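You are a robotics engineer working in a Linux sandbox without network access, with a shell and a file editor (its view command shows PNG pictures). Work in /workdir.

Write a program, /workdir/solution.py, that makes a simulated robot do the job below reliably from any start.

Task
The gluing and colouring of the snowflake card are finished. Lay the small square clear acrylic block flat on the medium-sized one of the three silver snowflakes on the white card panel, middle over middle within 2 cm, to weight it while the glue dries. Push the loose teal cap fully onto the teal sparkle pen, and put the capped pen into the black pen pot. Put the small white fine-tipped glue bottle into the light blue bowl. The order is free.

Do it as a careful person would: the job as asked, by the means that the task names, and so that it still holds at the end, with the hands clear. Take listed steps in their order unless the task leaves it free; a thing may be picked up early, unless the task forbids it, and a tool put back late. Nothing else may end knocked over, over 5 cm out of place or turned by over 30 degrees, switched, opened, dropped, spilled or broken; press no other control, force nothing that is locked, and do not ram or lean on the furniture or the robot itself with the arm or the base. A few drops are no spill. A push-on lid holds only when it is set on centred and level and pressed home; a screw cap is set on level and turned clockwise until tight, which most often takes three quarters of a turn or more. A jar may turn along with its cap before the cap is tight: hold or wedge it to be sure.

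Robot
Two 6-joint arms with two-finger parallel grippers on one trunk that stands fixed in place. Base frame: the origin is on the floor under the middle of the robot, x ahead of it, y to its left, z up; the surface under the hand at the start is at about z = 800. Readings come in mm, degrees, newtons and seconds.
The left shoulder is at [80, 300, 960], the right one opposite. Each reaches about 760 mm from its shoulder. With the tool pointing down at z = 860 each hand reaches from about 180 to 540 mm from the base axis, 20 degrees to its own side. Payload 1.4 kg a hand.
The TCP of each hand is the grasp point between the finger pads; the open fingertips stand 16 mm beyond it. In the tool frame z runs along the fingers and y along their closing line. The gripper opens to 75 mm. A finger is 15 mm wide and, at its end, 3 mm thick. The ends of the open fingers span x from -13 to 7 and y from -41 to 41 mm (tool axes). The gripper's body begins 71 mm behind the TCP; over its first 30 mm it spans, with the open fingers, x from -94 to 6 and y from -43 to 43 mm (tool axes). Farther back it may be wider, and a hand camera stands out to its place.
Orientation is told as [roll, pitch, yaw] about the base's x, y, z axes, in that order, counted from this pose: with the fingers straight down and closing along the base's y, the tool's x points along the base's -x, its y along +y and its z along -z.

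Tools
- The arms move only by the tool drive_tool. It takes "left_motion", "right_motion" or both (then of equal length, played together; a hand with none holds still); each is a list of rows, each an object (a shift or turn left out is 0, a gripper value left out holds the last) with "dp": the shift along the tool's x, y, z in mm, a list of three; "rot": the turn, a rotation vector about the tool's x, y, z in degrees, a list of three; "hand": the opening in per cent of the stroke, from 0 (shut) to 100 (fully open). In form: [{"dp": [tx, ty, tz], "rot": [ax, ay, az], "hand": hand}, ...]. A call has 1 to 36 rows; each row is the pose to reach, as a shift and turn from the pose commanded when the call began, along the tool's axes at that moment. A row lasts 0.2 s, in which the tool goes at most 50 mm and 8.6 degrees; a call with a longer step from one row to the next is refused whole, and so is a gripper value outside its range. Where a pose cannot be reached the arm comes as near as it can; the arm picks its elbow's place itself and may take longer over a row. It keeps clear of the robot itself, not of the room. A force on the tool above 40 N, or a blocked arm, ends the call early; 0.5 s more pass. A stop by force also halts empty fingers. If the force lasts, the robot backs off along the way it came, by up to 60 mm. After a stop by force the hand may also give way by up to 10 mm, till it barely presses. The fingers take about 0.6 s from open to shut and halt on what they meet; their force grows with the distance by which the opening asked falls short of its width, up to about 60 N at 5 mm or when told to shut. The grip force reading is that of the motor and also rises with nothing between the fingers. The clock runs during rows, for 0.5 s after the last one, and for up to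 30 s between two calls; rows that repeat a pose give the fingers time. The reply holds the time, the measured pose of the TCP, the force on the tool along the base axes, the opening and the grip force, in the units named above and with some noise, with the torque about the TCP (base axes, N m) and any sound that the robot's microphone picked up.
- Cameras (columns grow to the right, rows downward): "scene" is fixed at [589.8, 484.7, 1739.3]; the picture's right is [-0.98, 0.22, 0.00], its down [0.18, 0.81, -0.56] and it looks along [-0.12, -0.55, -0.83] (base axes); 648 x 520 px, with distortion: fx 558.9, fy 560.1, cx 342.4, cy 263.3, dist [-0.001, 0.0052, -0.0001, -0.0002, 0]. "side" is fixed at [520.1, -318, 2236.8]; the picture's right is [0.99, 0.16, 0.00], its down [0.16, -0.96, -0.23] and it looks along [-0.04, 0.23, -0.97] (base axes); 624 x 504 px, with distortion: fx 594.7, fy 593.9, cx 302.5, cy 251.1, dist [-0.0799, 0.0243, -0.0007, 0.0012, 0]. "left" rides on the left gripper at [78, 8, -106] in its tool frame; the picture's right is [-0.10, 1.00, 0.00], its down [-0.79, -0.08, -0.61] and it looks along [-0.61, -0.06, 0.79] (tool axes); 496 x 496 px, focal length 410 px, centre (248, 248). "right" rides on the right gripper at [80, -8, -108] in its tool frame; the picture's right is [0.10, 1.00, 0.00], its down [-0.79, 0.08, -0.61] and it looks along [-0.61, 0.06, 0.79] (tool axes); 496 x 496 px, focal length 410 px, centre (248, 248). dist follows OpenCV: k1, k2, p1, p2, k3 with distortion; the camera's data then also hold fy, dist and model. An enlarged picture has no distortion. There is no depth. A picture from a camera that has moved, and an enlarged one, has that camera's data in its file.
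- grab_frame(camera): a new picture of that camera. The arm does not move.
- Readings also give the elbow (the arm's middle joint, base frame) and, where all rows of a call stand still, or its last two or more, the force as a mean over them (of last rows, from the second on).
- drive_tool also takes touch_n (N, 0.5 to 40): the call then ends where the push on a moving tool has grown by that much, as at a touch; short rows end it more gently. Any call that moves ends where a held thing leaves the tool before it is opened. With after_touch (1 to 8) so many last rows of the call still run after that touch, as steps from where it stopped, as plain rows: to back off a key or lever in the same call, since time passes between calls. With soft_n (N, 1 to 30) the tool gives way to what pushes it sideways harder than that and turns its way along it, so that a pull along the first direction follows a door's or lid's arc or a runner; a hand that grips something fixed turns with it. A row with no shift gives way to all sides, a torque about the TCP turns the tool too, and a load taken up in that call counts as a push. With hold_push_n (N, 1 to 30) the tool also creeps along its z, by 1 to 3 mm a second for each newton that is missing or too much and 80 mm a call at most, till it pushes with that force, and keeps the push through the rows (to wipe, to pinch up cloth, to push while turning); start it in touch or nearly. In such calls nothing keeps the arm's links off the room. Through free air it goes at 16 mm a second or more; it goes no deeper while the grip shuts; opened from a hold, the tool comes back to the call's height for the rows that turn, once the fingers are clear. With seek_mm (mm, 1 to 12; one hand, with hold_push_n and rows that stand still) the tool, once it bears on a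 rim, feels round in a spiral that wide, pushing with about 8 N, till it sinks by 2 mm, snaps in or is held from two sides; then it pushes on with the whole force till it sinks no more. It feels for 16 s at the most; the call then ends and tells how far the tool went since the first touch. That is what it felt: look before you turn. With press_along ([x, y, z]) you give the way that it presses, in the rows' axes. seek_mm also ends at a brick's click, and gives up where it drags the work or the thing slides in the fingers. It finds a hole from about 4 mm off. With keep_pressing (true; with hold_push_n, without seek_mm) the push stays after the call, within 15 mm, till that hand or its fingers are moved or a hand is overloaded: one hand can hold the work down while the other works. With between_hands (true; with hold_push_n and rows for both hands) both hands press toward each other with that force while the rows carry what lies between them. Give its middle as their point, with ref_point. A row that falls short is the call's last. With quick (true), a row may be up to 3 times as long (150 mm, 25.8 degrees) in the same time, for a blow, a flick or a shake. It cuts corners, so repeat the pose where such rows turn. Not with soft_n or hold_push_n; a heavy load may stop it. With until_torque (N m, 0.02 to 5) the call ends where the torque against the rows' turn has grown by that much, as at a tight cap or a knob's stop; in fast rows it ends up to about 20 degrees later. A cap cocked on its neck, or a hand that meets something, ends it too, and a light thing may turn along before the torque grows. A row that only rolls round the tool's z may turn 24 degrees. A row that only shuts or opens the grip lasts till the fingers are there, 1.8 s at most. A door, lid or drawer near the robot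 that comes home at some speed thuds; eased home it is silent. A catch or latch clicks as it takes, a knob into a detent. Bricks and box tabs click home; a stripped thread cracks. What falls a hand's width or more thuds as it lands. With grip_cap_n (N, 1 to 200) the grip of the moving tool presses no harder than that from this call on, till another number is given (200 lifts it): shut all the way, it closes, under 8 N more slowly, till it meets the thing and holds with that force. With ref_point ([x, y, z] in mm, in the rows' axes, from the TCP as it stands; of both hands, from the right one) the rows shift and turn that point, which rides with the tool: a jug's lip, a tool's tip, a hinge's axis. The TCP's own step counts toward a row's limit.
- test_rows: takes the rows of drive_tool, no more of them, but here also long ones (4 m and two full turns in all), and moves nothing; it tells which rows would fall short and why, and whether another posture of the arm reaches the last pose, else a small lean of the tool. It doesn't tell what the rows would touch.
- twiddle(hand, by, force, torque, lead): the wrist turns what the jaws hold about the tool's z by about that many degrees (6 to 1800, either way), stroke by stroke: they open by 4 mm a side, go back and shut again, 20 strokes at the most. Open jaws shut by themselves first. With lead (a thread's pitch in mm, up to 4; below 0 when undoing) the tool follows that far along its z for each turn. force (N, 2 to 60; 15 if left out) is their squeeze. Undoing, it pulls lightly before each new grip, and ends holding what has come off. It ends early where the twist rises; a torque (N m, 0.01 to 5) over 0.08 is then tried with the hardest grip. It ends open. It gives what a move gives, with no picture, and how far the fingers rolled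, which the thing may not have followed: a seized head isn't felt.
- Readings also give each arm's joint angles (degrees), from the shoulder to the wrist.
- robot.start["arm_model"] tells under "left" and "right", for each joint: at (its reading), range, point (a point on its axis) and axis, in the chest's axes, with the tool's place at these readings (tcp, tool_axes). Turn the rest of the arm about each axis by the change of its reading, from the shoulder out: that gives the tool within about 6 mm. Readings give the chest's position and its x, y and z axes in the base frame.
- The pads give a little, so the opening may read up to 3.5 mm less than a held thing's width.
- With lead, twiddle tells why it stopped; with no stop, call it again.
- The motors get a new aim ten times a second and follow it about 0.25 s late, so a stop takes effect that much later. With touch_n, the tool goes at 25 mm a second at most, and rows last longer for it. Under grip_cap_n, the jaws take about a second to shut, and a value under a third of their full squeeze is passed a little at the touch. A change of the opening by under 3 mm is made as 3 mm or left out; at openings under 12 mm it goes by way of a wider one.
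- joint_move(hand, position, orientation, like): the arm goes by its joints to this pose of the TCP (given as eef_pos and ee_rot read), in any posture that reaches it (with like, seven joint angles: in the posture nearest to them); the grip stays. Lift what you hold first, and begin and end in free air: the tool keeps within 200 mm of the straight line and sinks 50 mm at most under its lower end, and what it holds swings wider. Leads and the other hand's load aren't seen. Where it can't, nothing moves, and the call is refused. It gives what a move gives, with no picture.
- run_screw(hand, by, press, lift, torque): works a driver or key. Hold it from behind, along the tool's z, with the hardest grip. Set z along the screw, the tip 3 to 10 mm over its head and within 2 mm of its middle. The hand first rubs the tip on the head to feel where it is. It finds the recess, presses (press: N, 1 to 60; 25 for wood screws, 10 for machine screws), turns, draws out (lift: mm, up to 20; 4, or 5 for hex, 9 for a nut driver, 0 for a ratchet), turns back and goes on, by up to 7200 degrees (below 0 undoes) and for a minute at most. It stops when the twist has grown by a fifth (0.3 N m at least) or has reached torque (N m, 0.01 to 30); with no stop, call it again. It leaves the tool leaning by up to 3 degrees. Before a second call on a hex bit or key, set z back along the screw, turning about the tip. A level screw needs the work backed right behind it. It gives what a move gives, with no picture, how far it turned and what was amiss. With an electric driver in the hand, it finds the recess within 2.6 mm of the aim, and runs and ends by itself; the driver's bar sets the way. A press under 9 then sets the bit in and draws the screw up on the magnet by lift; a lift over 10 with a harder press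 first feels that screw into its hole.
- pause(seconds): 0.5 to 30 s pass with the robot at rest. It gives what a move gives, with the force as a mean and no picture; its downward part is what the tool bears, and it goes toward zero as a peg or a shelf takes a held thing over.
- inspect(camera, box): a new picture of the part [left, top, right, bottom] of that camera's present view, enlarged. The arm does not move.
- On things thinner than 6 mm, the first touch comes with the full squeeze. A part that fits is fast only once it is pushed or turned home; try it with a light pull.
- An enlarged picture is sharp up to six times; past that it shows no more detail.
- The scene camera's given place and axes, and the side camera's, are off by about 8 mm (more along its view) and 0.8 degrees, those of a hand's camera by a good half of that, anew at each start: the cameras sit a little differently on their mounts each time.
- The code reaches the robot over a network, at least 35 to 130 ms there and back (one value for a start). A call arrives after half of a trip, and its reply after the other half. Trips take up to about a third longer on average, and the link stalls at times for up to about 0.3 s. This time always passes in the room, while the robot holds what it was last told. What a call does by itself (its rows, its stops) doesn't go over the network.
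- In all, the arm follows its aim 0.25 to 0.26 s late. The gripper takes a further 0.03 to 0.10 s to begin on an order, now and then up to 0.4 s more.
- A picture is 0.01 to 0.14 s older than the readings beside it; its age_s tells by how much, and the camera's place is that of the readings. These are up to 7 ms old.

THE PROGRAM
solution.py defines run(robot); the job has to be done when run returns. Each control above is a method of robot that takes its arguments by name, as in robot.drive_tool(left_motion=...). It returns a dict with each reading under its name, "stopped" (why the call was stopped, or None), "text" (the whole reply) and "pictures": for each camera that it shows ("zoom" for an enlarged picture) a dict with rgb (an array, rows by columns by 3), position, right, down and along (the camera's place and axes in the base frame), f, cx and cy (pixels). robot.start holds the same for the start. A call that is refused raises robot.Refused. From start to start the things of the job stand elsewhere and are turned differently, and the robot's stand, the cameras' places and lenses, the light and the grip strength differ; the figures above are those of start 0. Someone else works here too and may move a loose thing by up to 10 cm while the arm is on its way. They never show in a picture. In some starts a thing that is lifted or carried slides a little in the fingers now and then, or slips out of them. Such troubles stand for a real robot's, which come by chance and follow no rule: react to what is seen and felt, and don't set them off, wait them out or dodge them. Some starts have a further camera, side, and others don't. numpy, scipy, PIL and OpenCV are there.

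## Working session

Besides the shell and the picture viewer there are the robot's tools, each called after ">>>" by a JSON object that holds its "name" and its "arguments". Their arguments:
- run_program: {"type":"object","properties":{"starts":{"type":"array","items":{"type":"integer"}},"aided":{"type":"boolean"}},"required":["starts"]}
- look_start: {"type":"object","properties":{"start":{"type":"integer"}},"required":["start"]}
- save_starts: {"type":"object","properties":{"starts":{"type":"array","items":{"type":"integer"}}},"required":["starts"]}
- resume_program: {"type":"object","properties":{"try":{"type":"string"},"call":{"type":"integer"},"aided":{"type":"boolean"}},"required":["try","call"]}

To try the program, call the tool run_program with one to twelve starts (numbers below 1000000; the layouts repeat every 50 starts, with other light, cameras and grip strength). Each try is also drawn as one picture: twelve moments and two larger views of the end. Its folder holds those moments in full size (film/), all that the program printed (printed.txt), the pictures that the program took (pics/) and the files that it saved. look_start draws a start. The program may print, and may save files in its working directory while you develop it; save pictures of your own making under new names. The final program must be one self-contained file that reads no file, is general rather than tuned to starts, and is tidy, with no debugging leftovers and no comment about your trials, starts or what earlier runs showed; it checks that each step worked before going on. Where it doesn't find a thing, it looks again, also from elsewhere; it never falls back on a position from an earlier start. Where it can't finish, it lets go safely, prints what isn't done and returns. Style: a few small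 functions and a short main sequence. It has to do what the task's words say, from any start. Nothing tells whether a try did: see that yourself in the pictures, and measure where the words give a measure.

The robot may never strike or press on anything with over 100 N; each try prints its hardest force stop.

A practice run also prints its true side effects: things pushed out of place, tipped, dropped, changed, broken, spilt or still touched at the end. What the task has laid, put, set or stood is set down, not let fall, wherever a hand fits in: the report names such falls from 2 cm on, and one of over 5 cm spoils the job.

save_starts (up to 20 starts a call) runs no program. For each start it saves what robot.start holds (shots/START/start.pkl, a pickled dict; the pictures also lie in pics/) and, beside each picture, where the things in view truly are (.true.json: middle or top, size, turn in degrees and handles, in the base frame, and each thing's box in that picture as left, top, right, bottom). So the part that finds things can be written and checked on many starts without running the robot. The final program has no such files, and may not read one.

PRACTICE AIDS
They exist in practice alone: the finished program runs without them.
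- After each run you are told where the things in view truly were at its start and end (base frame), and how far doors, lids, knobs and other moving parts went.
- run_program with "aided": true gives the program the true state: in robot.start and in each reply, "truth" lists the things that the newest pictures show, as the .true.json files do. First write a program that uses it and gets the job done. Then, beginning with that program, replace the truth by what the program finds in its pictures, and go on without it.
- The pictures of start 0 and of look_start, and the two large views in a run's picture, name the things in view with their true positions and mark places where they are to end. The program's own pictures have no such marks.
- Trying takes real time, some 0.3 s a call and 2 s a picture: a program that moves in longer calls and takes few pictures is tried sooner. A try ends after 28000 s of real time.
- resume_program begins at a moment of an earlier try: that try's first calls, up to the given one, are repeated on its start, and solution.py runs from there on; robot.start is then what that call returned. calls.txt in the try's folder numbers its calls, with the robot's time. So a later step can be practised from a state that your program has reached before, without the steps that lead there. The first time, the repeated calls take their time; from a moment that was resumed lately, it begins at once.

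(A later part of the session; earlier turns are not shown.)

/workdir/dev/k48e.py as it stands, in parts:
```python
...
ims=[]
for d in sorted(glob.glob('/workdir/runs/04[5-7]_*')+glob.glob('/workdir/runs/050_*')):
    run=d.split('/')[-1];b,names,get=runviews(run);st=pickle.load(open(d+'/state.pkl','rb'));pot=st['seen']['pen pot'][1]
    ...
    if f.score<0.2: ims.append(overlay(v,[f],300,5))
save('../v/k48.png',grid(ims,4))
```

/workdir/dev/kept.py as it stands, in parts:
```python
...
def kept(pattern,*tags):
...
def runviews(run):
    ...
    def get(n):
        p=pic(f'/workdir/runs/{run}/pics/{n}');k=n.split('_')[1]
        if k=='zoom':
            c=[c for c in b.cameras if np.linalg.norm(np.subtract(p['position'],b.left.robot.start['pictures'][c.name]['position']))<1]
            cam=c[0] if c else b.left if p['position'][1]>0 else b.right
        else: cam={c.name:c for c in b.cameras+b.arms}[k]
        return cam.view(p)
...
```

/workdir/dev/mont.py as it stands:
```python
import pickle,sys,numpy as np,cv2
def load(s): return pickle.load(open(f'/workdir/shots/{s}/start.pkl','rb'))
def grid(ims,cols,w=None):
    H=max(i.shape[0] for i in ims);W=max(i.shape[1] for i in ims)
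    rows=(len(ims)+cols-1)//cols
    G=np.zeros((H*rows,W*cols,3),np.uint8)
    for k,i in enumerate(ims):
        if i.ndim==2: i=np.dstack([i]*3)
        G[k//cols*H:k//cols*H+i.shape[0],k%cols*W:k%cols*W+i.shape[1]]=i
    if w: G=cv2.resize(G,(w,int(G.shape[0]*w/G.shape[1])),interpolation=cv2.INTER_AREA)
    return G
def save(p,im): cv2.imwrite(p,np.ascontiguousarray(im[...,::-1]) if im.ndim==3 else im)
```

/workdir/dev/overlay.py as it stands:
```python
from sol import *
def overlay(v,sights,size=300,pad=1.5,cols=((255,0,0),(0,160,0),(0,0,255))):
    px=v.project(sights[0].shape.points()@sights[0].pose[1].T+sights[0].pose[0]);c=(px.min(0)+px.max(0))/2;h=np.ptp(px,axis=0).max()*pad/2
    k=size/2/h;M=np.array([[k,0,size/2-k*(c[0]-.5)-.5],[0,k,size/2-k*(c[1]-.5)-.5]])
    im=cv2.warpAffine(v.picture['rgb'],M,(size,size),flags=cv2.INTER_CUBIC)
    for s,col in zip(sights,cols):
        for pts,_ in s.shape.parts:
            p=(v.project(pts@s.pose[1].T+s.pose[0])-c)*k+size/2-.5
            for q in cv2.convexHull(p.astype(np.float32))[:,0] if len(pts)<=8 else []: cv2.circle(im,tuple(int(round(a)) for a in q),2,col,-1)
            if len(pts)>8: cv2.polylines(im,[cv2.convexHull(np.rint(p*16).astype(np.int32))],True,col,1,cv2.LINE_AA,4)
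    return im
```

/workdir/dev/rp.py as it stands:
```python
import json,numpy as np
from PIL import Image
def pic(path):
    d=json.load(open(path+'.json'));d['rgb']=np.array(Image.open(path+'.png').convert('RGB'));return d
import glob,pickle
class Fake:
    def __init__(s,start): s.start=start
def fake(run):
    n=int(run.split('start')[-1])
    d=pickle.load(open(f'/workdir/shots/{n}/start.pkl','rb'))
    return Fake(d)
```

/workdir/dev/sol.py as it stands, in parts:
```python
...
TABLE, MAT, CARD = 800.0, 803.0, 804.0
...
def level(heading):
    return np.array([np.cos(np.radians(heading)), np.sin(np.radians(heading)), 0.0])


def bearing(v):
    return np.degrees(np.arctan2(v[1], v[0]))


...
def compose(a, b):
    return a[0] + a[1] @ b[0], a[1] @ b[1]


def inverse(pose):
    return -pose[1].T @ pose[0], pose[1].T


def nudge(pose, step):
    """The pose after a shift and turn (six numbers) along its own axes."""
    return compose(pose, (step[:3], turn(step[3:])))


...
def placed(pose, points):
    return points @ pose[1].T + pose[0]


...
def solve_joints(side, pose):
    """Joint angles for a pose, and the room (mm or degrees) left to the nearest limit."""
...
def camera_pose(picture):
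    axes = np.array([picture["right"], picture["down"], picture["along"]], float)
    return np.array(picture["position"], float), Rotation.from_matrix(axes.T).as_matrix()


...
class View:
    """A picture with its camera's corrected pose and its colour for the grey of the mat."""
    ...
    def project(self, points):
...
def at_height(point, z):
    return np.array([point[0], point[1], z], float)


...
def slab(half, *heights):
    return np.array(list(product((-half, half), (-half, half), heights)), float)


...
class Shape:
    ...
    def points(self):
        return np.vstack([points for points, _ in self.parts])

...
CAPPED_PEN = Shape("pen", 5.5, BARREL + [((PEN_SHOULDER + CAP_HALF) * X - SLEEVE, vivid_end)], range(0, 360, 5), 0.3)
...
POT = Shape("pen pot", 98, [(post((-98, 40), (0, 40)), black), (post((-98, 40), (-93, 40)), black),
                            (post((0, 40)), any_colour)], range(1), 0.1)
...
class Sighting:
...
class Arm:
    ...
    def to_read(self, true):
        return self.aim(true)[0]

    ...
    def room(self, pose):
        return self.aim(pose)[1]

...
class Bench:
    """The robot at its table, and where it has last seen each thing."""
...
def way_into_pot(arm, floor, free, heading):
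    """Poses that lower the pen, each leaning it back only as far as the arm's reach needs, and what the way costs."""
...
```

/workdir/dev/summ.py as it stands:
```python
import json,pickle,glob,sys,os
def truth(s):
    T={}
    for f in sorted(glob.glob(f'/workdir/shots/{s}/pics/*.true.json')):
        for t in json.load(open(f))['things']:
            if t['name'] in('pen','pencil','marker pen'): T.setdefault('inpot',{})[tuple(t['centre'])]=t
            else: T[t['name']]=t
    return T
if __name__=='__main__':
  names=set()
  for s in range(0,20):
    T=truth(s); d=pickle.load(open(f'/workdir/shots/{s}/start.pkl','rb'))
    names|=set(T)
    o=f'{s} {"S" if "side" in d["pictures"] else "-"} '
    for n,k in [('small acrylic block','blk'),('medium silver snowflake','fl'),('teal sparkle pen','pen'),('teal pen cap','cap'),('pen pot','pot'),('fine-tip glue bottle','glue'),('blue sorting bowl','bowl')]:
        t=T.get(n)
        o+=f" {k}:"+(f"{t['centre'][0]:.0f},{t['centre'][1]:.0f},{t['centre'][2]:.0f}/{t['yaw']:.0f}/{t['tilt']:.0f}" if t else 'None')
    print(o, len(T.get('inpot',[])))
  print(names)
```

>>> {"name": "resume_program", "arguments": {"try": "runs/051_start129", "call": 283, "aided": true}}

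```text
start 129: the program ran to its end; ended at 419 s after 12 calls; force stops 0; side effects: none; picture: runs/056_start129/film.png
truly, at the start (base frame, mm): small acrylic block middle [521.0, -43.0, 805.0], turned -5.0 degrees; medium silver snowflake middle [727.0, 3.0, 804.0], turned -88.0 degrees; teal sparkle pen middle [495.0, 99.0, 806.0], turned -90.0 degrees; pen pot middle [446.0, 286.0, 849.0], turned 162.0 degrees; fine-tip glue bottle middle [575.0, -120.0, 812.0], turned -90.0 degrees; blue sorting bowl middle [443.0, -253.0, 821.0], turned -157.0 degrees; pen middle [420.0, 296.0, 875.0], turned -16.0 degrees; pencil middle [422.0, 265.0, 889.0], turned 43.0 degrees; pen middle [439.0, 314.0, 875.0], turned -78.0 degrees; pen middle [451.0, 258.0, 875.0], turned 98.0 degrees; marker pen middle [461.0, 279.0, 871.0], turned -92.0 degrees; pencil middle [470.0, 308.0, 889.0], turned -136.0 degrees; silver sparkle pen middle [664.0, -368.0, 806.0], turned 95.0 degrees; glue nozzle middle [615.0, -120.0, 812.0], turned -90.0 degrees; silver pen cap middle [669.0, -424.0, 806.0], turned 95.0 degrees; teal pen cap middle [560.0, 130.0, 820.0], turned -90.0 degrees
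truly, at the end (base frame, mm): small acrylic block middle [709.0, 9.0, 811.0], turned -25.0 degrees; medium silver snowflake middle [724.0, 4.0, 806.0], turned -88.0 degrees; teal sparkle pen middle [444.0, 287.0, 873.0], turned -94.0 degrees; pen pot middle [446.0, 286.0, 849.0], turned 162.0 degrees; fine-tip glue bottle middle [445.0, -251.0, 828.0], turned -50.0 degrees; blue sorting bowl middle [443.0, -253.0, 821.0], turned -157.0 degrees; small silver snowflake middle [765.0, 35.0, 805.0], turned -67.0 degrees; white card panel middle [765.0, -3.0, 804.0], turned -129.0 degrees; grid paper pad middle [774.0, -11.0, 802.0], turned -90.0 degrees; large silver snowflake middle [782.0, -32.0, 804.0], turned -33.0 degrees; large acrylic block middle [655.0, 275.0, 806.0], turned -82.0 degrees; cream note card middle [755.0, 275.0, 800.0], turned -87.0 degrees; practice card middle [906.0, -143.0, 816.0], turned -100.0 degrees; aqua snowflake middle [882.0, -178.0, 817.0], turned -77.0 degrees; scratched cutting plate middle [901.0, -157.0, 814.0], turned -96.0 degrees; frosted base plate middle [902.0, -162.0, 807.0], turned -97.0 degrees
```

```bash
cd /workdir; for d in $(ls -dt runs/* | head -3 | tac); do echo $d; cat $d/log.txt; done
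```

```text
runs/054_start129
{'time': 408.8, 'left_eef_pos': [699.8, 14.5, 832.9], 'left_ee_rot': [-3.6, -54.3, -21.2], 'left_force': [-9.7, 3.3, 1.3]}
before {'small acr': ([724.0, 1.0, 822.0], 6, [814.0, 830.0]), 'medium si': ([727.0, 3.0, 804.0], 0, [804.0, 804.0]), 'white car': ([768.0, -5.0, 804.0], 0, [803.0, 804.0])}
open {'small acr': ([724.0, 2.0, 809.0], 0, [804.0, 814.0]), 'medium si': ([727.0, 3.0, 804.0], 0, [804.0, 804.0]), 'white car': ([768.0, -5.0, 804.0], 0, [803.0, 804.0])}
later {'small acr': ([724.0, 2.0, 809.0], 0, [804.0, 814.0]), 'white car': ([768.0, -5.0, 804.0], 0, [803.0, 804.0])}
runs/055_start129
{'time': 409.7, 'left_eef_pos': [699.6, 13.6, 832.3], 'left_ee_rot': [-3.8, -54.2, -21.0], 'left_force': [4.8, -2.8, 0.6]}
before {'small acr': ([724.0, 1.0, 821.0], 6, [813.0, 828.0]), 'medium si': ([727.0, 3.0, 804.0], 0, [804.0, 804.0]), 'white car': ([768.0, -5.0, 804.0], 0, [803.0, 804.0])}
open {'small acr': ([724.0, 1.0, 809.0], 0, [804.0, 814.0]), 'medium si': ([727.0, 3.0, 804.0], 0, [804.0, 804.0]), 'white car': ([768.0, -5.0, 804.0], 0, [803.0, 804.0])}
later {'small acr': ([724.0, 1.0, 809.0], 0, [804.0, 814.0]), 'medium si': ([727.0, 3.0, 804.0], 0, [804.0, 804.0]), 'white car': ([768.0, -5.0, 804.0], 0, [803.0, 804.0])}
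runs/056_start129
{'time': 410.7, 'left_eef_pos': [699.5, 13.5, 823.8], 'left_ee_rot': [-3.8, -54.2, -21.0], 'left_force': [4.6, -2.7, 0.8]}
before {'small acr': ([724.0, 1.0, 812.0], 6, [805.0, 820.0]), 'medium si': ([728.0, 2.0, 806.0], 4, [803.0, 808.0]), 'white car': ([769.0, -5.0, 804.0], 0, [803.0, 805.0])}
open {'small acr': ([722.0, 2.0, 811.0], 4, [805.0, 818.0]), 'medium si': ([727.0, 2.0, 806.0], 4, [803.0, 808.0]), 'white car': ([769.0, -5.0, 804.0], 0, [803.0, 805.0])}
later {'small acr': ([709.0, 9.0, 811.0], 2, [805.0, 817.0]), 'medium si': ([724.0, 4.0, 806.0], 5, [803.0, 809.0]), 'white car': ([765.0, -3.0, 804.0], 0, [803.0, 805.0])}
```

```bash
cd /workdir/dev; cat > k51.py <<'EOF'
from kept import *
for run in sys.argv[1:]:
    n=int(run.split('start')[1]);st=pickle.load(open(f'/workdir/runs/{run}/state.pkl','rb'));b=Bench(fake(f'x_start{n%50}'))
    for a,e in zip(b.arms,st['errors']): a.errors=e
    ks=[k for k in kept(run,'tri') if k[4]=='pen' and len(k[2])==2 and np.linalg.norm(k[2][1].pose[0]-k[5][0])>500]
    _,_,vs,T,name,pose=ks[-1];L=b.left
    tool=compose(vs[0].pose,inverse(nudge(L.mount,L.errors[15:21])));L.held=Sighting(CAPPED_PEN,compose(inverse(tool),pose))
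    floor=at_height(st['seen']['pen pot'][1][0],MAT);free=level(bearing(floor-np.array(truth(n%50)['inpot'][[k for k,t in truth(n%50)['inpot'].items() if 'marker' in t['name']][0]]['centre'])))
    heading=min(range(0,360,10),key=lambda h:way_into_pot(L,floor,free,h)[0]);way=way_into_pot(L,floor,free,heading)[1]
    print(run,'held',L.held.pose[0],L.held.pose[1][:,0].round(2).tolist())
    for p in way: print('  ',solve_joints(1,L.to_read(p))[0],round(L.room(p)),'lean',round(np.degrees(np.arccos(compose(p,L.held.pose)[1][2,0]))),p[0])
EOF
timeout 300 python3 k51.py 051_start34 051_start133
```

```text
051_start34 held [46.1  0.9 59.7] [-0.65, 0.01, -0.76]
   [-10.   -1.8  70.5  78.3  61.  -35.8] 9 lean 0 [ 381.3  296.3 1148.3]
   [-10.   -4.   76.8  74.1  61.  -35.8] 13 lean 0 [ 381.3  296.3 1132.3]
   [-10.   -5.8  82.6  70.2  61.  -35.8] 17 lean 0 [ 381.3  296.3 1116.3]
   [-10.   -7.3  87.9  66.4  61.  -35.8] 21 lean 0 [ 381.3  296.3 1100.3]
   [-10.   -8.6  92.9  62.7  61.  -35.8] 25 lean 0 [ 381.3  296.3 1084.3]
   [ -9.9  -9.6  97.5  59.   61.1 -35.7] 29 lean 0 [ 381.7  296.  1068.3]
   [ -9.7 -10.3 101.8  55.3  61.1 -35.6] 32 lean 0 [ 382.4  295.5 1052.3]
   [ -9.6 -10.8 105.9  51.6  61.2 -35.4] 36 lean 0 [ 383.1  295.  1036.3]
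   [ -9.5 -11.  109.8  48.   61.3 -35.3] 40 lean 0 [ 383.8  294.5 1020.3]
   [ -9.3 -11.1 113.5  44.3  61.3 -35.2] 43 lean 0 [ 384.5  294.  1004.3]
   [ -9.2 -10.9 117.   40.5  61.4 -35. ] 47 lean 0 [385.2 293.5 988.3]
   [ -9.1 -10.5 120.3  36.7  61.5 -34.9] 51 lean 0 [385.9 293.  972.3]
   [ -8.9  -9.8 123.5  32.9  61.6 -34.8] 51 lean 0 [386.6 292.5 956.3]
051_start133 held [40.5 -4.4 64.7] [-0.65, 0.01, -0.76]
   [ -2.6  24.6  39.6  78.1  64.3 -34.2] 7 lean 4 [ 504.1  271.3 1147.8]
   [ -2.4  25.8  41.   77.5  64.6 -34.2] 7 lean 2 [ 509.1  270.7 1132.3]
   [ -2.2  27.3  42.   76.9  65.  -34.2] 8 lean 0 [ 514.1  270.2 1116.6]
   [ -2.1  23.9  51.5  70.8  65.  -34.2] 14 lean 0 [ 514.1  270.2 1100.6]
   [ -2.1  21.6  58.8  65.8  65.  -34.2] 20 lean 0 [ 514.1  270.2 1084.6]
   [ -2.1  20.   65.   61.2  65.1 -34.1] 24 lean 0 [ 514.3  269.7 1068.6]
   [ -1.9  18.8  70.4  56.9  65.1 -34. ] 29 lean 0 [ 514.6  268.9 1052.6]
   [ -1.8  18.   75.2  52.9  65.2 -33.9] 33 lean 0 [ 514.9  268.1 1036.6]
   [ -1.7  17.5  79.6  49.   65.3 -33.7] 37 lean 0 [ 515.3  267.3 1020.6]
   [ -1.6  17.3  83.5  45.2  65.3 -33.6] 41 lean 0 [ 515.6  266.4 1004.6]
   [ -1.5  17.3  87.2  41.5  65.4 -33.5] 44 lean 0 [515.9 265.6 988.6]
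   [ -1.3  17.5  90.5  37.9  65.5 -33.4] 48 lean 0 [516.2 264.8 972.6]
   [ -1.2  17.9  93.6  34.3  65.5 -33.3] 51 lean 0 [516.5 264.  956.6]
```

```bash
cd /workdir/dev; cat > k51b.py <<'EOF'
from kept import *
from overlay import overlay
from rp import pic
ims=[];out=[]
for d in sorted(glob.glob('/workdir/runs/04[5-7]_*')+glob.glob('/workdir/runs/05[01]_*')):
    run=d.split('/')[-1];st=pickle.load(open(d+'/state.pkl','rb'));pot=st['seen']['pen pot'][1];n=int(run.split('start')[1])
    names=sorted((f.split('/')[-1][:-4] for f in glob.glob(d+'/pics/*_zoom.png')),key=lambda f:int(f.split('_')[0]))
    js=[json.load(open(f'{d}/pics/{k}.json')) for k in names];eye=js[0]['position'];best=None
    want=placed(pot,POT.points())+25*slab(1,0)[:,None];err,grey=st['cams'][0]
    for k,j in zip(names,js):
        if np.linalg.norm(np.subtract(j['position'],eye))>1 or int(k.split('_')[0])<40: continue
        v=View(j,nudge(camera_pose(j),err),grey);px=v.project(want.reshape(-1,3));size=np.array([648,520]);e=np.linalg.norm((px.min(0)+px.max(0))/2-size/2)+abs((np.ptp(px,axis=0)/size).max()-1)*300
        if best is None or e<best[0]-25: best=e,k
    p=pic(f'{d}/pics/{best[1]}');v=View(p,nudge(camera_pose(p),err),grey);TT=truth(n%50);true=at_height(TT['pen pot']['centre'],898)
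    out.append((run,(p,v.pose,grey),pot,true))
    if run in ('051_start87','051_start77','051_start133','051_start79'): ims.append(overlay(v,[Sighting(POT,pot),Sighting(POT,(true,np.eye(3)))],400,1.3))
    print(run,best[1],round(best[0]),(pot[0]-true)[:2],round(bearing(pot[0]-v.pose[0])),end=' | ')
pickle.dump(out,open('/tmp/pots.pkl','wb'));save('../v/k48.png',grid(ims,4))
EOF
timeout 500 python3 k51b.py
```

```text
045_start56 265_zoom 126 [ 0.5 -1. ] -126 | 045_start57 253_zoom 149 [0.5 0. ] -119 | 045_start58 255_zoom 2 [3.  1.5] -175 | 045_start59 269_zoom 53 [ 3.  -1.5] 120 | 045_start60 292_zoom 164 [-1.  -0.5] -129 | 045_start61 319_zoom 2 [6.5 0.5] -156 | 045_start62 088_zoom 20 [3.5 0. ] 123 | 045_start63 301_zoom 3 [ 2. -2.] -96 | 045_start64 081_zoom 21 [ 1.  -0.5] 127 | 045_start65 252_zoom 80 [ 0.5 -0.5] 82 | 045_start66 080_zoom 25 [2. 0.] 149 | 045_start67 082_zoom 154 [-0.5 -1. ] -125 | 046_start64 079_zoom 21 [ 1.  -0.5] 127 | 046_start68 255_zoom 7 [1. 0.] 121 | 046_start69 081_zoom 76 [ 2.5 -0.5] 114 | 046_start70 251_zoom 218 [0.5 0. ] -144 | 046_start71 256_zoom 170 [-1.5  0. ] -159 | 046_start72 250_zoom 3 [ 1.  -1.5] 124 | 046_start73 256_zoom 64 [-3.5 -0.5] -108 | 046_start74 254_zoom 3 [ 3.5 -2. ] -55 | 046_start75 271_zoom 137 [ 5.  -0.5] -131 | 046_start76 260_zoom 3 [3. 0.] 175 | 046_start77 303_zoom 1 [4.5 2. ] -171 | 046_start78 270_zoom 194 [0.5 0.5] -147 | 047_start122 247_zoom 3 [-0.5 -1.5] 131 | 047_start79 261_zoom 162 [ 1.5 -0.5] -112 | 047_start80 081_zoom 46 [ 3.5 -1.5] 118 | 047_start81 254_zoom 3 [ 0.5 -0.5] 125 | 047_start82 262_zoom 38 [ 1.5 -1.5] 107 | 047_start83 309_zoom 109 [ 2. -1.] -130 | 047_start84 079_zoom 20 [1.5 0.5] 159 | 047_start85 080_zoom 37 [-2.  0.] -130 | 047_start86 084_zoom 28 [2. 2.] -122 | 047_start87 255_zoom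 155 [6.  0.5] -141 | 047_start88 293_zoom 3 [1. 0.] 133 | 047_start89 598_zoom 3 [1.5 0. ] 116 | 050_start101 248_zoom 2 [0.5 0. ] 154 | 050_start105 289_zoom 171 [-2.  -0.5] -149 | 050_start112 313_zoom 22 [ 4.  -0.5] 120 | 050_start118 077_zoom 26 [0.5 0.5] 137 | 050_start127 302_zoom 137 [ 5.  -1.5] -99 | 050_start130 253_zoom 74 [ 2.  -1.5] 106 | 050_start33 078_zoom 79 [ 3.  -0.5] 102 | 050_start34 384_zoom 4 [ 1.  -0.5] 152 | 050_start77 299_zoom 3 [4.5 1.5] -170 | 050_start83 305_zoom 108 [ 1.5 -1. ] -130 | 050_start84 076_zoom 15 [1.  0.5] 159 | 050_start89 251_zoom 3 [ 1.5 -1. ] 116 | 051_start105 253_zoom 171 [-1.5 -0.5] -149 | 051_start116 247_zoom 39 [0.  0.5] 116 | 051_start127 306_zoom 137 [ 2.  -1.5] -99 | 051_start129 261_zoom 105 [ 0.  -0.5] -98 | 051_start133 085_zoom 20 [ 4. -1.] -163 | 051_start134 308_zoom 4 [ 1.  -1.5] 139 | 051_start137 088_zoom 3 [ 5.5 -0.4] -61 | 051_start34 297_zoom 3 [1.5 0. ] 152 | 051_start77 303_zoom 3 [4.  1.5] -170 | 051_start79 251_zoom 161 [ 0. -1.] -112 | 051_start84 079_zoom 19 [2. 0.] 159 | 051_start87 258_zoom 155 [6.5 0. ] -141 | 
```

View /workdir/v/k48.png

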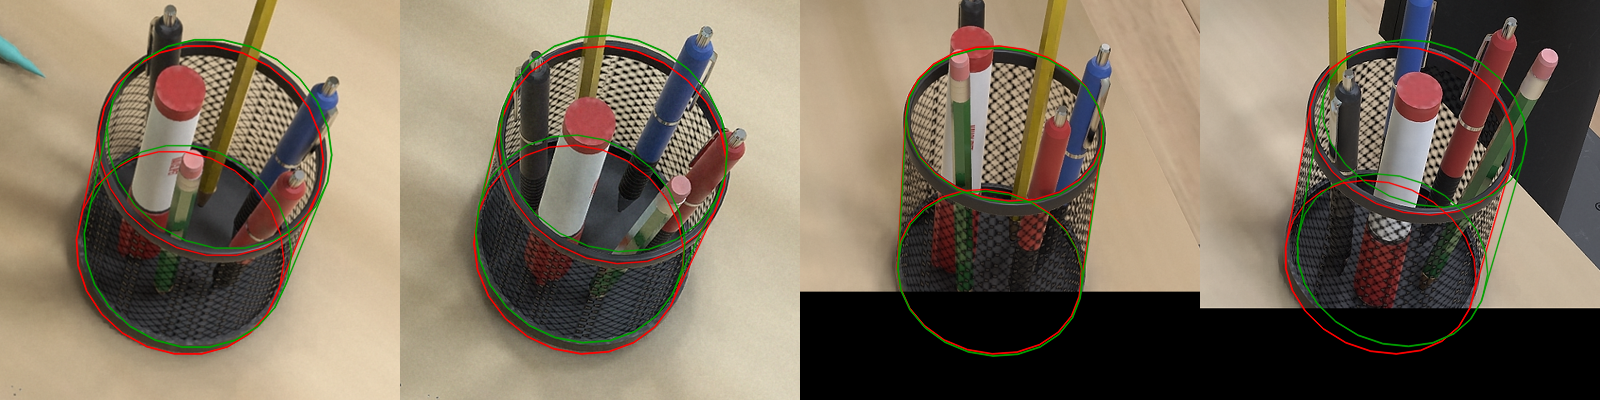

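```bash
cd /workdir && wc -l src/*.py && cat src/60_handling.py
```

```text
   26 src/00_head.py
  110 src/10_geometry.py
  155 src/20_pictures.py
  226 src/25_things.py
  259 src/30_arm.py
   75 src/40_calib.py
  138 src/50_bench.py
  289 src/60_handling.py
  303 src/70_pen.py
   43 src/80_main.py
 1624 total
# ---------------------------------------------------------------- picking up and setting down

@dataclass
class Grasp:
    """A way to take a thing, told in the thing's own frame."""
    arm: Arm
    heading: float
    pitch: float
    along: float  # from the thing's origin to the fingertips, along the hand's heading
    merit: float = 0.0
    height: float = 1.5  # of the hand's lowest point over what the thing lies on

    def pose(self, sighting):
        heading = bearing(sighting.pose[1][:, 0]) + self.heading
        axes, ground = attitude(heading, self.pitch), sighting.pose[0][2] - sighting.shape.height
        point = sighting.pose[0] + self.along * level(heading) - 10 * axes[:, 2]
        return at_height(point, ground + self.height - (hand_points(0) @ axes[2]).min()), axes

    def hover(self, sighting):
        """The pose from which the hand's camera looks down on it as steeply as it can with all of it in view."""
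        pose = nudge(self.pose(sighting), np.r_[-85 * Z, 0, 0, 0])
        points = placed(inverse(pose), placed(sighting.pose, sighting.shape.points())) - self.arm.mount[0]
        return nudge(pose, np.r_[X * (points[:, 0] + 0.22 * points[:, 2]).max(), 0, 0, 0])


def gape_for(shape):
    return min(shape.width() + 24, FULL_OPENING)


def best_grasp(bench, sighting, grasps):
    """Of the grasps within reach, the one with the most merit and room, or None, after its rating."""
    posts, gape, rated = bench.posts(sighting.shape.name), gape_for(sighting.shape), []
    for grasp in grasps:
        arm, pose, hover = grasp.arm, grasp.pose(sighting), grasp.hover(sighting)
        room = min(arm.room(p) for p in (pose, hover, shifted(pose, 40 * Z)))
        if room > 3:
            gap = min(arm.clearance(pose, posts, gape), arm.clearance(shifted(pose, 40 * Z), posts, gape),
                      arm.clearance(hover, posts, FULL_OPENING))
            if gap > -8:
                rated.append((grasp.merit + min(room, 12) + min(gap, 30) + 3 * min(gap, 8), grasp))
    return max(rated, key=lambda option: option[0], default=(-999, None))


def confirm(bench, arm, before):
    """Look at a thing again from close by. It is Trouble if it is not where it was seen.

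    A tilted thing seems shifted from here, so a place at which it was found twice over is believed.
    """
    view, shape = look(arm), before.shape
    now = refine(view, match(view, shape, before.pose, 24, 1.5, range(-15, 16, 5) if len(shape.turns) > 1 else [0])[0])
    if now.score > 0.07 and np.linalg.norm(now.pose[0] - before.pose[0]) < 14:
        return now
    if bench.doubts(before) and before.score + now.score > 2 * shape.enough:
        return before
    bench.doubted.append(before)
    raise Trouble(f"the {shape.name} is no longer where it was seen")


def take_hold(arm, thing, force):
    """Shut the fingers on a thing and note how it lies between them: centred, and square to them."""
    arm.grip(0, force)
    if not -5 < arm.opening() - thing.shape.width() < 4:
        raise Trouble(f"the {arm.name} hand misses the {thing.shape.name}")
    place, axes = compose(inverse(arm.pose()), thing.pose)
    side = axes[:, 0] if abs(axes[1, 0]) < 0.7 else axes[:, 1]
    arm.held = Sighting(thing.shape, (place * [1, 0, 1], turn_onto(side, side * [1, 0, 1]) @ axes))


def lift(bench, sighting, grasp):
    """Look at a thing again from close by, grip it and lift it. Gives the arm."""
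    arm = grasp.arm
    if arm.held:
        empty_hands(bench)
    arm.partner.park(bench.posts())
    arm.grip(FULL_OPENING)
    arm.travel(grasp.hover(sighting), bench.posts())
    closer = confirm(bench, arm, sighting)
    bench.doubted.append(sighting)
    pose = grasp.pose(closer)
    arm.grip(gape_for(sighting.shape))
    arm.slide(shifted(pose, 35 * Z), (0.5, 1))
    arm.slide(pose, (0.4, 0.8, 1), speed=40)
    arm.settle(pose, within=1.5, tries=2)
    take_hold(arm, closer, sighting.shape.squeeze)
    arm.as_gripped = look(arm)
    del bench.seen[sighting.shape.name], bench.doubted[-1]
    arm.slide(shifted(pose, 40 * Z), (0.4, 1), speed=50)
    return arm


def has_slid(arm):
    """Whether the edges that a thing had when it was gripped are gone from their place in the hand's picture."""
    views = arm.as_gripped, look(arm)
    pixels = views[1].project(placed(arm.holding(), arm.held.shape.points())).astype(int).clip(3, 492)
    (left, top), (right, bottom) = pixels.min(axis=0), pixels.max(axis=0)
    then, now = (edge_field(np.log(view.picture["rgb"] + 8.0, dtype=np.float32)) for view in views)
    then, now = then[top:bottom, left:right], now[top - 3:bottom + 3, left - 3:right + 3]
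    return cv2.matchTemplate(now, then, cv2.TM_CCORR).max() < 0.3 * (then**2).sum()


def pick_up(bench, sighting, grasps):
    """Lift a thing in the best of these ways. If it lies too far or badly for all, it is first moved to the middle."""
    grasp = best_grasp(bench, sighting, grasps)[1]
    if grasp:
        return lift(bench, sighting, grasp)
    shape, others = sighting.shape, []
    period, length = min(shape.turns.stop, 180), np.ptp(shape.points()[:, 0])
    for arm, heading, pitch, part in product(bench.arms, range(0, 360, 10), (37, 42, 50, 60, 75, 90),
                                             (-0.35, -0.2, 0, 0.25)):
        skew = min(heading % period, -heading % period)
        if skew <= 30:
            merit = pitch / 10 - skew / 2 - 40 * abs(part) - 40 * bool(arm.held)
            others.append(Grasp(arm, heading, pitch, part * length, merit))
    grasp = best_grasp(bench, sighting, others)[1]
    if not grasp:
        raise Trouble(f"no hand can get at the {shape.name}")
    set_down(bench, lift(bench, sighting, grasp), grasps)
    raise Trouble(f"the {shape.name} had to be moved first")


def let_go(arm, back, extra=12):
    """Open just enough and draw the fingers away by that shift."""
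    arm.grip(arm.opening() + extra)
    arm.held = None
    arm.slide(shifted(arm.pose(), back), (0.3, 1))


def resting(arm):
    """The hand's pitch at which what it holds comes down squarely on the table, and the TCP's height then."""
    points = np.vstack([hand_points(0), placed(arm.held.pose, arm.held.shape.points())])

    def awkwardness(pitch):
        up = attitude(0, pitch)[2]
        slope = arm.held.pose[1][:, 0] @ up
        return arm.held.pose[0] @ up - (points @ up).min() + 40 * abs(slope) * np.sqrt(1.001 - slope**2)

    pitch = min(range(36, 114), key=awkwardness)
    return pitch, TABLE + 1 - (points @ attitude(0, pitch)[2]).min()


def set_down(bench, arm, grasps=()):
    """Lay what a hand holds on the bare table before the mat, where there is room and one of these grasps will work."""
    (pitch, height), held = resting(arm), arm.held

    def merit(pose):
        room = min(arm.room(pose), arm.room(shifted(pose, 40 * Z)), 10)
        gap = min(arm.clearance(pose, bench.posts(), FULL_OPENING), 40)
        place, axes = compose(pose, held.pose)
        lying = Sighting(held.shape, on_table(held.shape, place, bearing(axes[:, 0])))
        regrasp = best_grasp(bench, lying, grasps if room > 3 and gap > 5 else ())[0]
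        return regrasp + 5 * room + gap - (abs(place[1]) + place[0]) / 8

    pose = max(((at_height((bench.mat[0] - MAT_HALF[0] - x, y), height), attitude(heading, pitch))
                for x, y, heading in product((90, 130, 170), range(-120, 121, 40), range(-90, 91, 20))), key=merit)
    arm.partner.park(bench.posts())
    arm.travel(shifted(pose, 40 * Z), bench.posts())
    arm.slide(pose, (0.5, 0.85, 1), speed=30)
    let_go(arm, 50 * Z)
    bench.seen[held.shape.name] = Sighting(held.shape, on_table(held.shape, compose(pose, held.pose)[0]), 1.0)
    bench.find(held.shape)


def empty_hands(bench):
    """Lay down what the hands hold. A pen that is held by its end is first passed to the other hand."""
    for arm in bench.arms:
        if arm.held and resting(arm)[1] > TABLE + 60:
            with suppress(Trouble):
                pass_pen(bench, arm, ACROSS_FINGERS[arm.partner.name])
                arm = arm.partner
        if arm.held:
            set_down(bench, arm)


def holder(bench, shape):
    return next((arm for arm in bench.arms if arm.held and arm.held.shape is shape), None)


# ---------------------------------------------------------------- the glue

def pick_up_glue(bench):
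    grasps = [Grasp(bench.right, heading, pitch, 0, -abs(pitch - 65) / 4 - heading / 30, 3)
              for heading, pitch in product((0, 180), range(45, 91, 5))]
    return pick_up(bench, bench.find(BOTTLE), grasps)


def glue_is_in(bowl, camera):
    guess = at_height(bowl.pose[0], TABLE + 25), np.eye(3)
    view = look(camera, None if isinstance(camera, Arm) else patch(guess[0], 80, 80))
    return match(view, BOTTLE, guess, 20, 1.5, BOTTLE.turns)[0].score > 0.09


def put_glue_in_bowl(bench):
    bowl = bench.find(BOWL)
    if not holder(bench, BOTTLE) and BOTTLE.name not in bench.seen and any(glue_is_in(bowl, c) for c in bench.cameras):
        return
    arm = holder(bench, BOTTLE) or pick_up_glue(bench)
    bed, nozzle_up = at_height(bowl.pose[0], TABLE + 29), turn(Y * -16)
    options = [arm.carrying((bed - 2 * level(heading), turn(Z * heading) @ nozzle_up)) for heading in range(0, 360, 10)]
    posts = bench.posts(BOWL.name)
    pose = max(options, key=lambda p: min(arm.room(p), arm.room(shifted(p, 55 * Z)), arm.clearance(p, posts), 40))
    arm.travel(shifted(pose, 55 * Z), bench.posts())
    pose = shifted(pose, confirm(bench, arm, bowl).pose[0] - bowl.pose[0])
    arm.slide(pose, (0.5, 0.85, 1), speed=40)
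    let_go(arm, 60 * Z)
    if not glue_is_in(confirm(bench, arm, bowl), arm):
        raise Trouble("the glue bottle is not seen in the bowl")


# ---------------------------------------------------------------- the block

def block_on_flake(bench, arm, held):
    """The hand's pose that sets the block, so held, down on the snowflake, after what that pose is worth.

    At the end of the arm's reach the hand comes in flatter and the block is laid a little short.
    """
    ahead, options = bearing(bench.flake - [60, 300 * arm.side, 0]), []
    pitch, corners = np.degrees(np.arcsin(-held[1][2, 2])), placed(held, BLOCK.points())
    for short, tilt in product(range(0, 16, 3), range(0, 15, 2)):
        up = attitude(0, pitch - tilt)[2]
        lowest = (np.vstack([hand_points(48), corners]) @ up).min()
        drop = (corners @ up).min() - lowest
        for swing in (0, -15, 15, -30, 30):
            axes = attitude(ahead + swing, pitch - tilt)
            pose = at_height(bench.flake - short * level(ahead) - axes @ held[0], CARD + 2.5 - lowest), axes
            if drop > 17 or (room := arm.room(pose)) < 2:
                break
            gap = min(arm.clearance(pose, bench.posts(BLOCK.name), FULL_OPENING), 25)
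            options.append((gap + min(room, 10) / 2 - short**2 / 8 - tilt - 2 * drop - abs(swing) / 10, pose))
            if gap == 25:
                break
    return max(options, key=lambda option: option[0], default=(-999, None))


def pick_up_block(bench):
    block, grasps = bench.find(BLOCK), []
    if block.shape is STANDING_BLOCK:
        from_the_side = [Grasp(arm, heading, 37, 0, height=25) for arm, heading in product(bench.arms, (0, 180))]
        set_down(bench, pick_up(bench, block, from_the_side))
        raise Trouble("the block had to be laid flat first")
    for arm, pitch, along in product(bench.arms, (42, 46, 52, 60), (-20, -14, -7, 0)):
        held = compose(inverse(Grasp(arm, 0, pitch, along).pose(block)), block.pose)
        merit = block_on_flake(bench, arm, held)[0] + along / 3 + pitch / 5
        grasps += [Grasp(arm, heading, pitch, along, merit) for heading in range(0, 360, 90) if merit > -500]
    if not grasps:
        raise Trouble("the snowflake is out of reach")
    return pick_up(bench, block, grasps)


def follow_flake(bench):
    """Note it if the card has been moved."""
    flake, score = find_flake(look(bench.cameras[0], patch(bench.flake, 150, 150)), bench.flake, 135)
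    if score > 0.06 and np.linalg.norm(flake - bench.flake) > 6:
        bench.flake = flake


def check_block(bench, laid):
    follow_flake(bench)
    for camera in bench.lookouts():
        view = look(camera, patch(laid[0], 80, 80))
        block = refine(view, match(view, BLOCK, laid, 30, 1.5, range(-20, 21, 5))[0])
        if block.score > BLOCK.enough:
            bench.seen[BLOCK.name] = block
            if np.linalg.norm(block.pose[0] - bench.flake) < 17:
                return
            break
    raise Trouble("the block is not seen in the middle of the snowflake")


def lay_block_on_flake(bench):
    follow_flake(bench)
    arm = holder(bench, BLOCK) or pick_up_block(bench)
    follow_flake(bench)
    pose = block_on_flake(bench, arm, arm.held.pose)[1]
    if pose is None:
        raise Trouble("the snowflake is out of reach")
    back = 35 * Z - 20 * level(bearing(pose[1][:, 2]))
    arm.travel(shifted(pose, back), bench.posts())
    if bench.regrips < 2 and has_slid(arm):
        bench.regrips += 1
        set_down(bench, arm)
        raise Trouble("the block had slid in the fingers")
    arm.slide(shifted(pose, 8 * Z), (0.6, 1), speed=40)
    arm.slide(pose, (0.6, 1), speed=30)
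    laid = at_height(arm.holding()[0], CARD + BLOCK.height), turn(Z * bearing(arm.holding()[1][:, 0]))
    let_go(arm, back, extra=16)
    bench.park()
    check_block(bench, laid)
```

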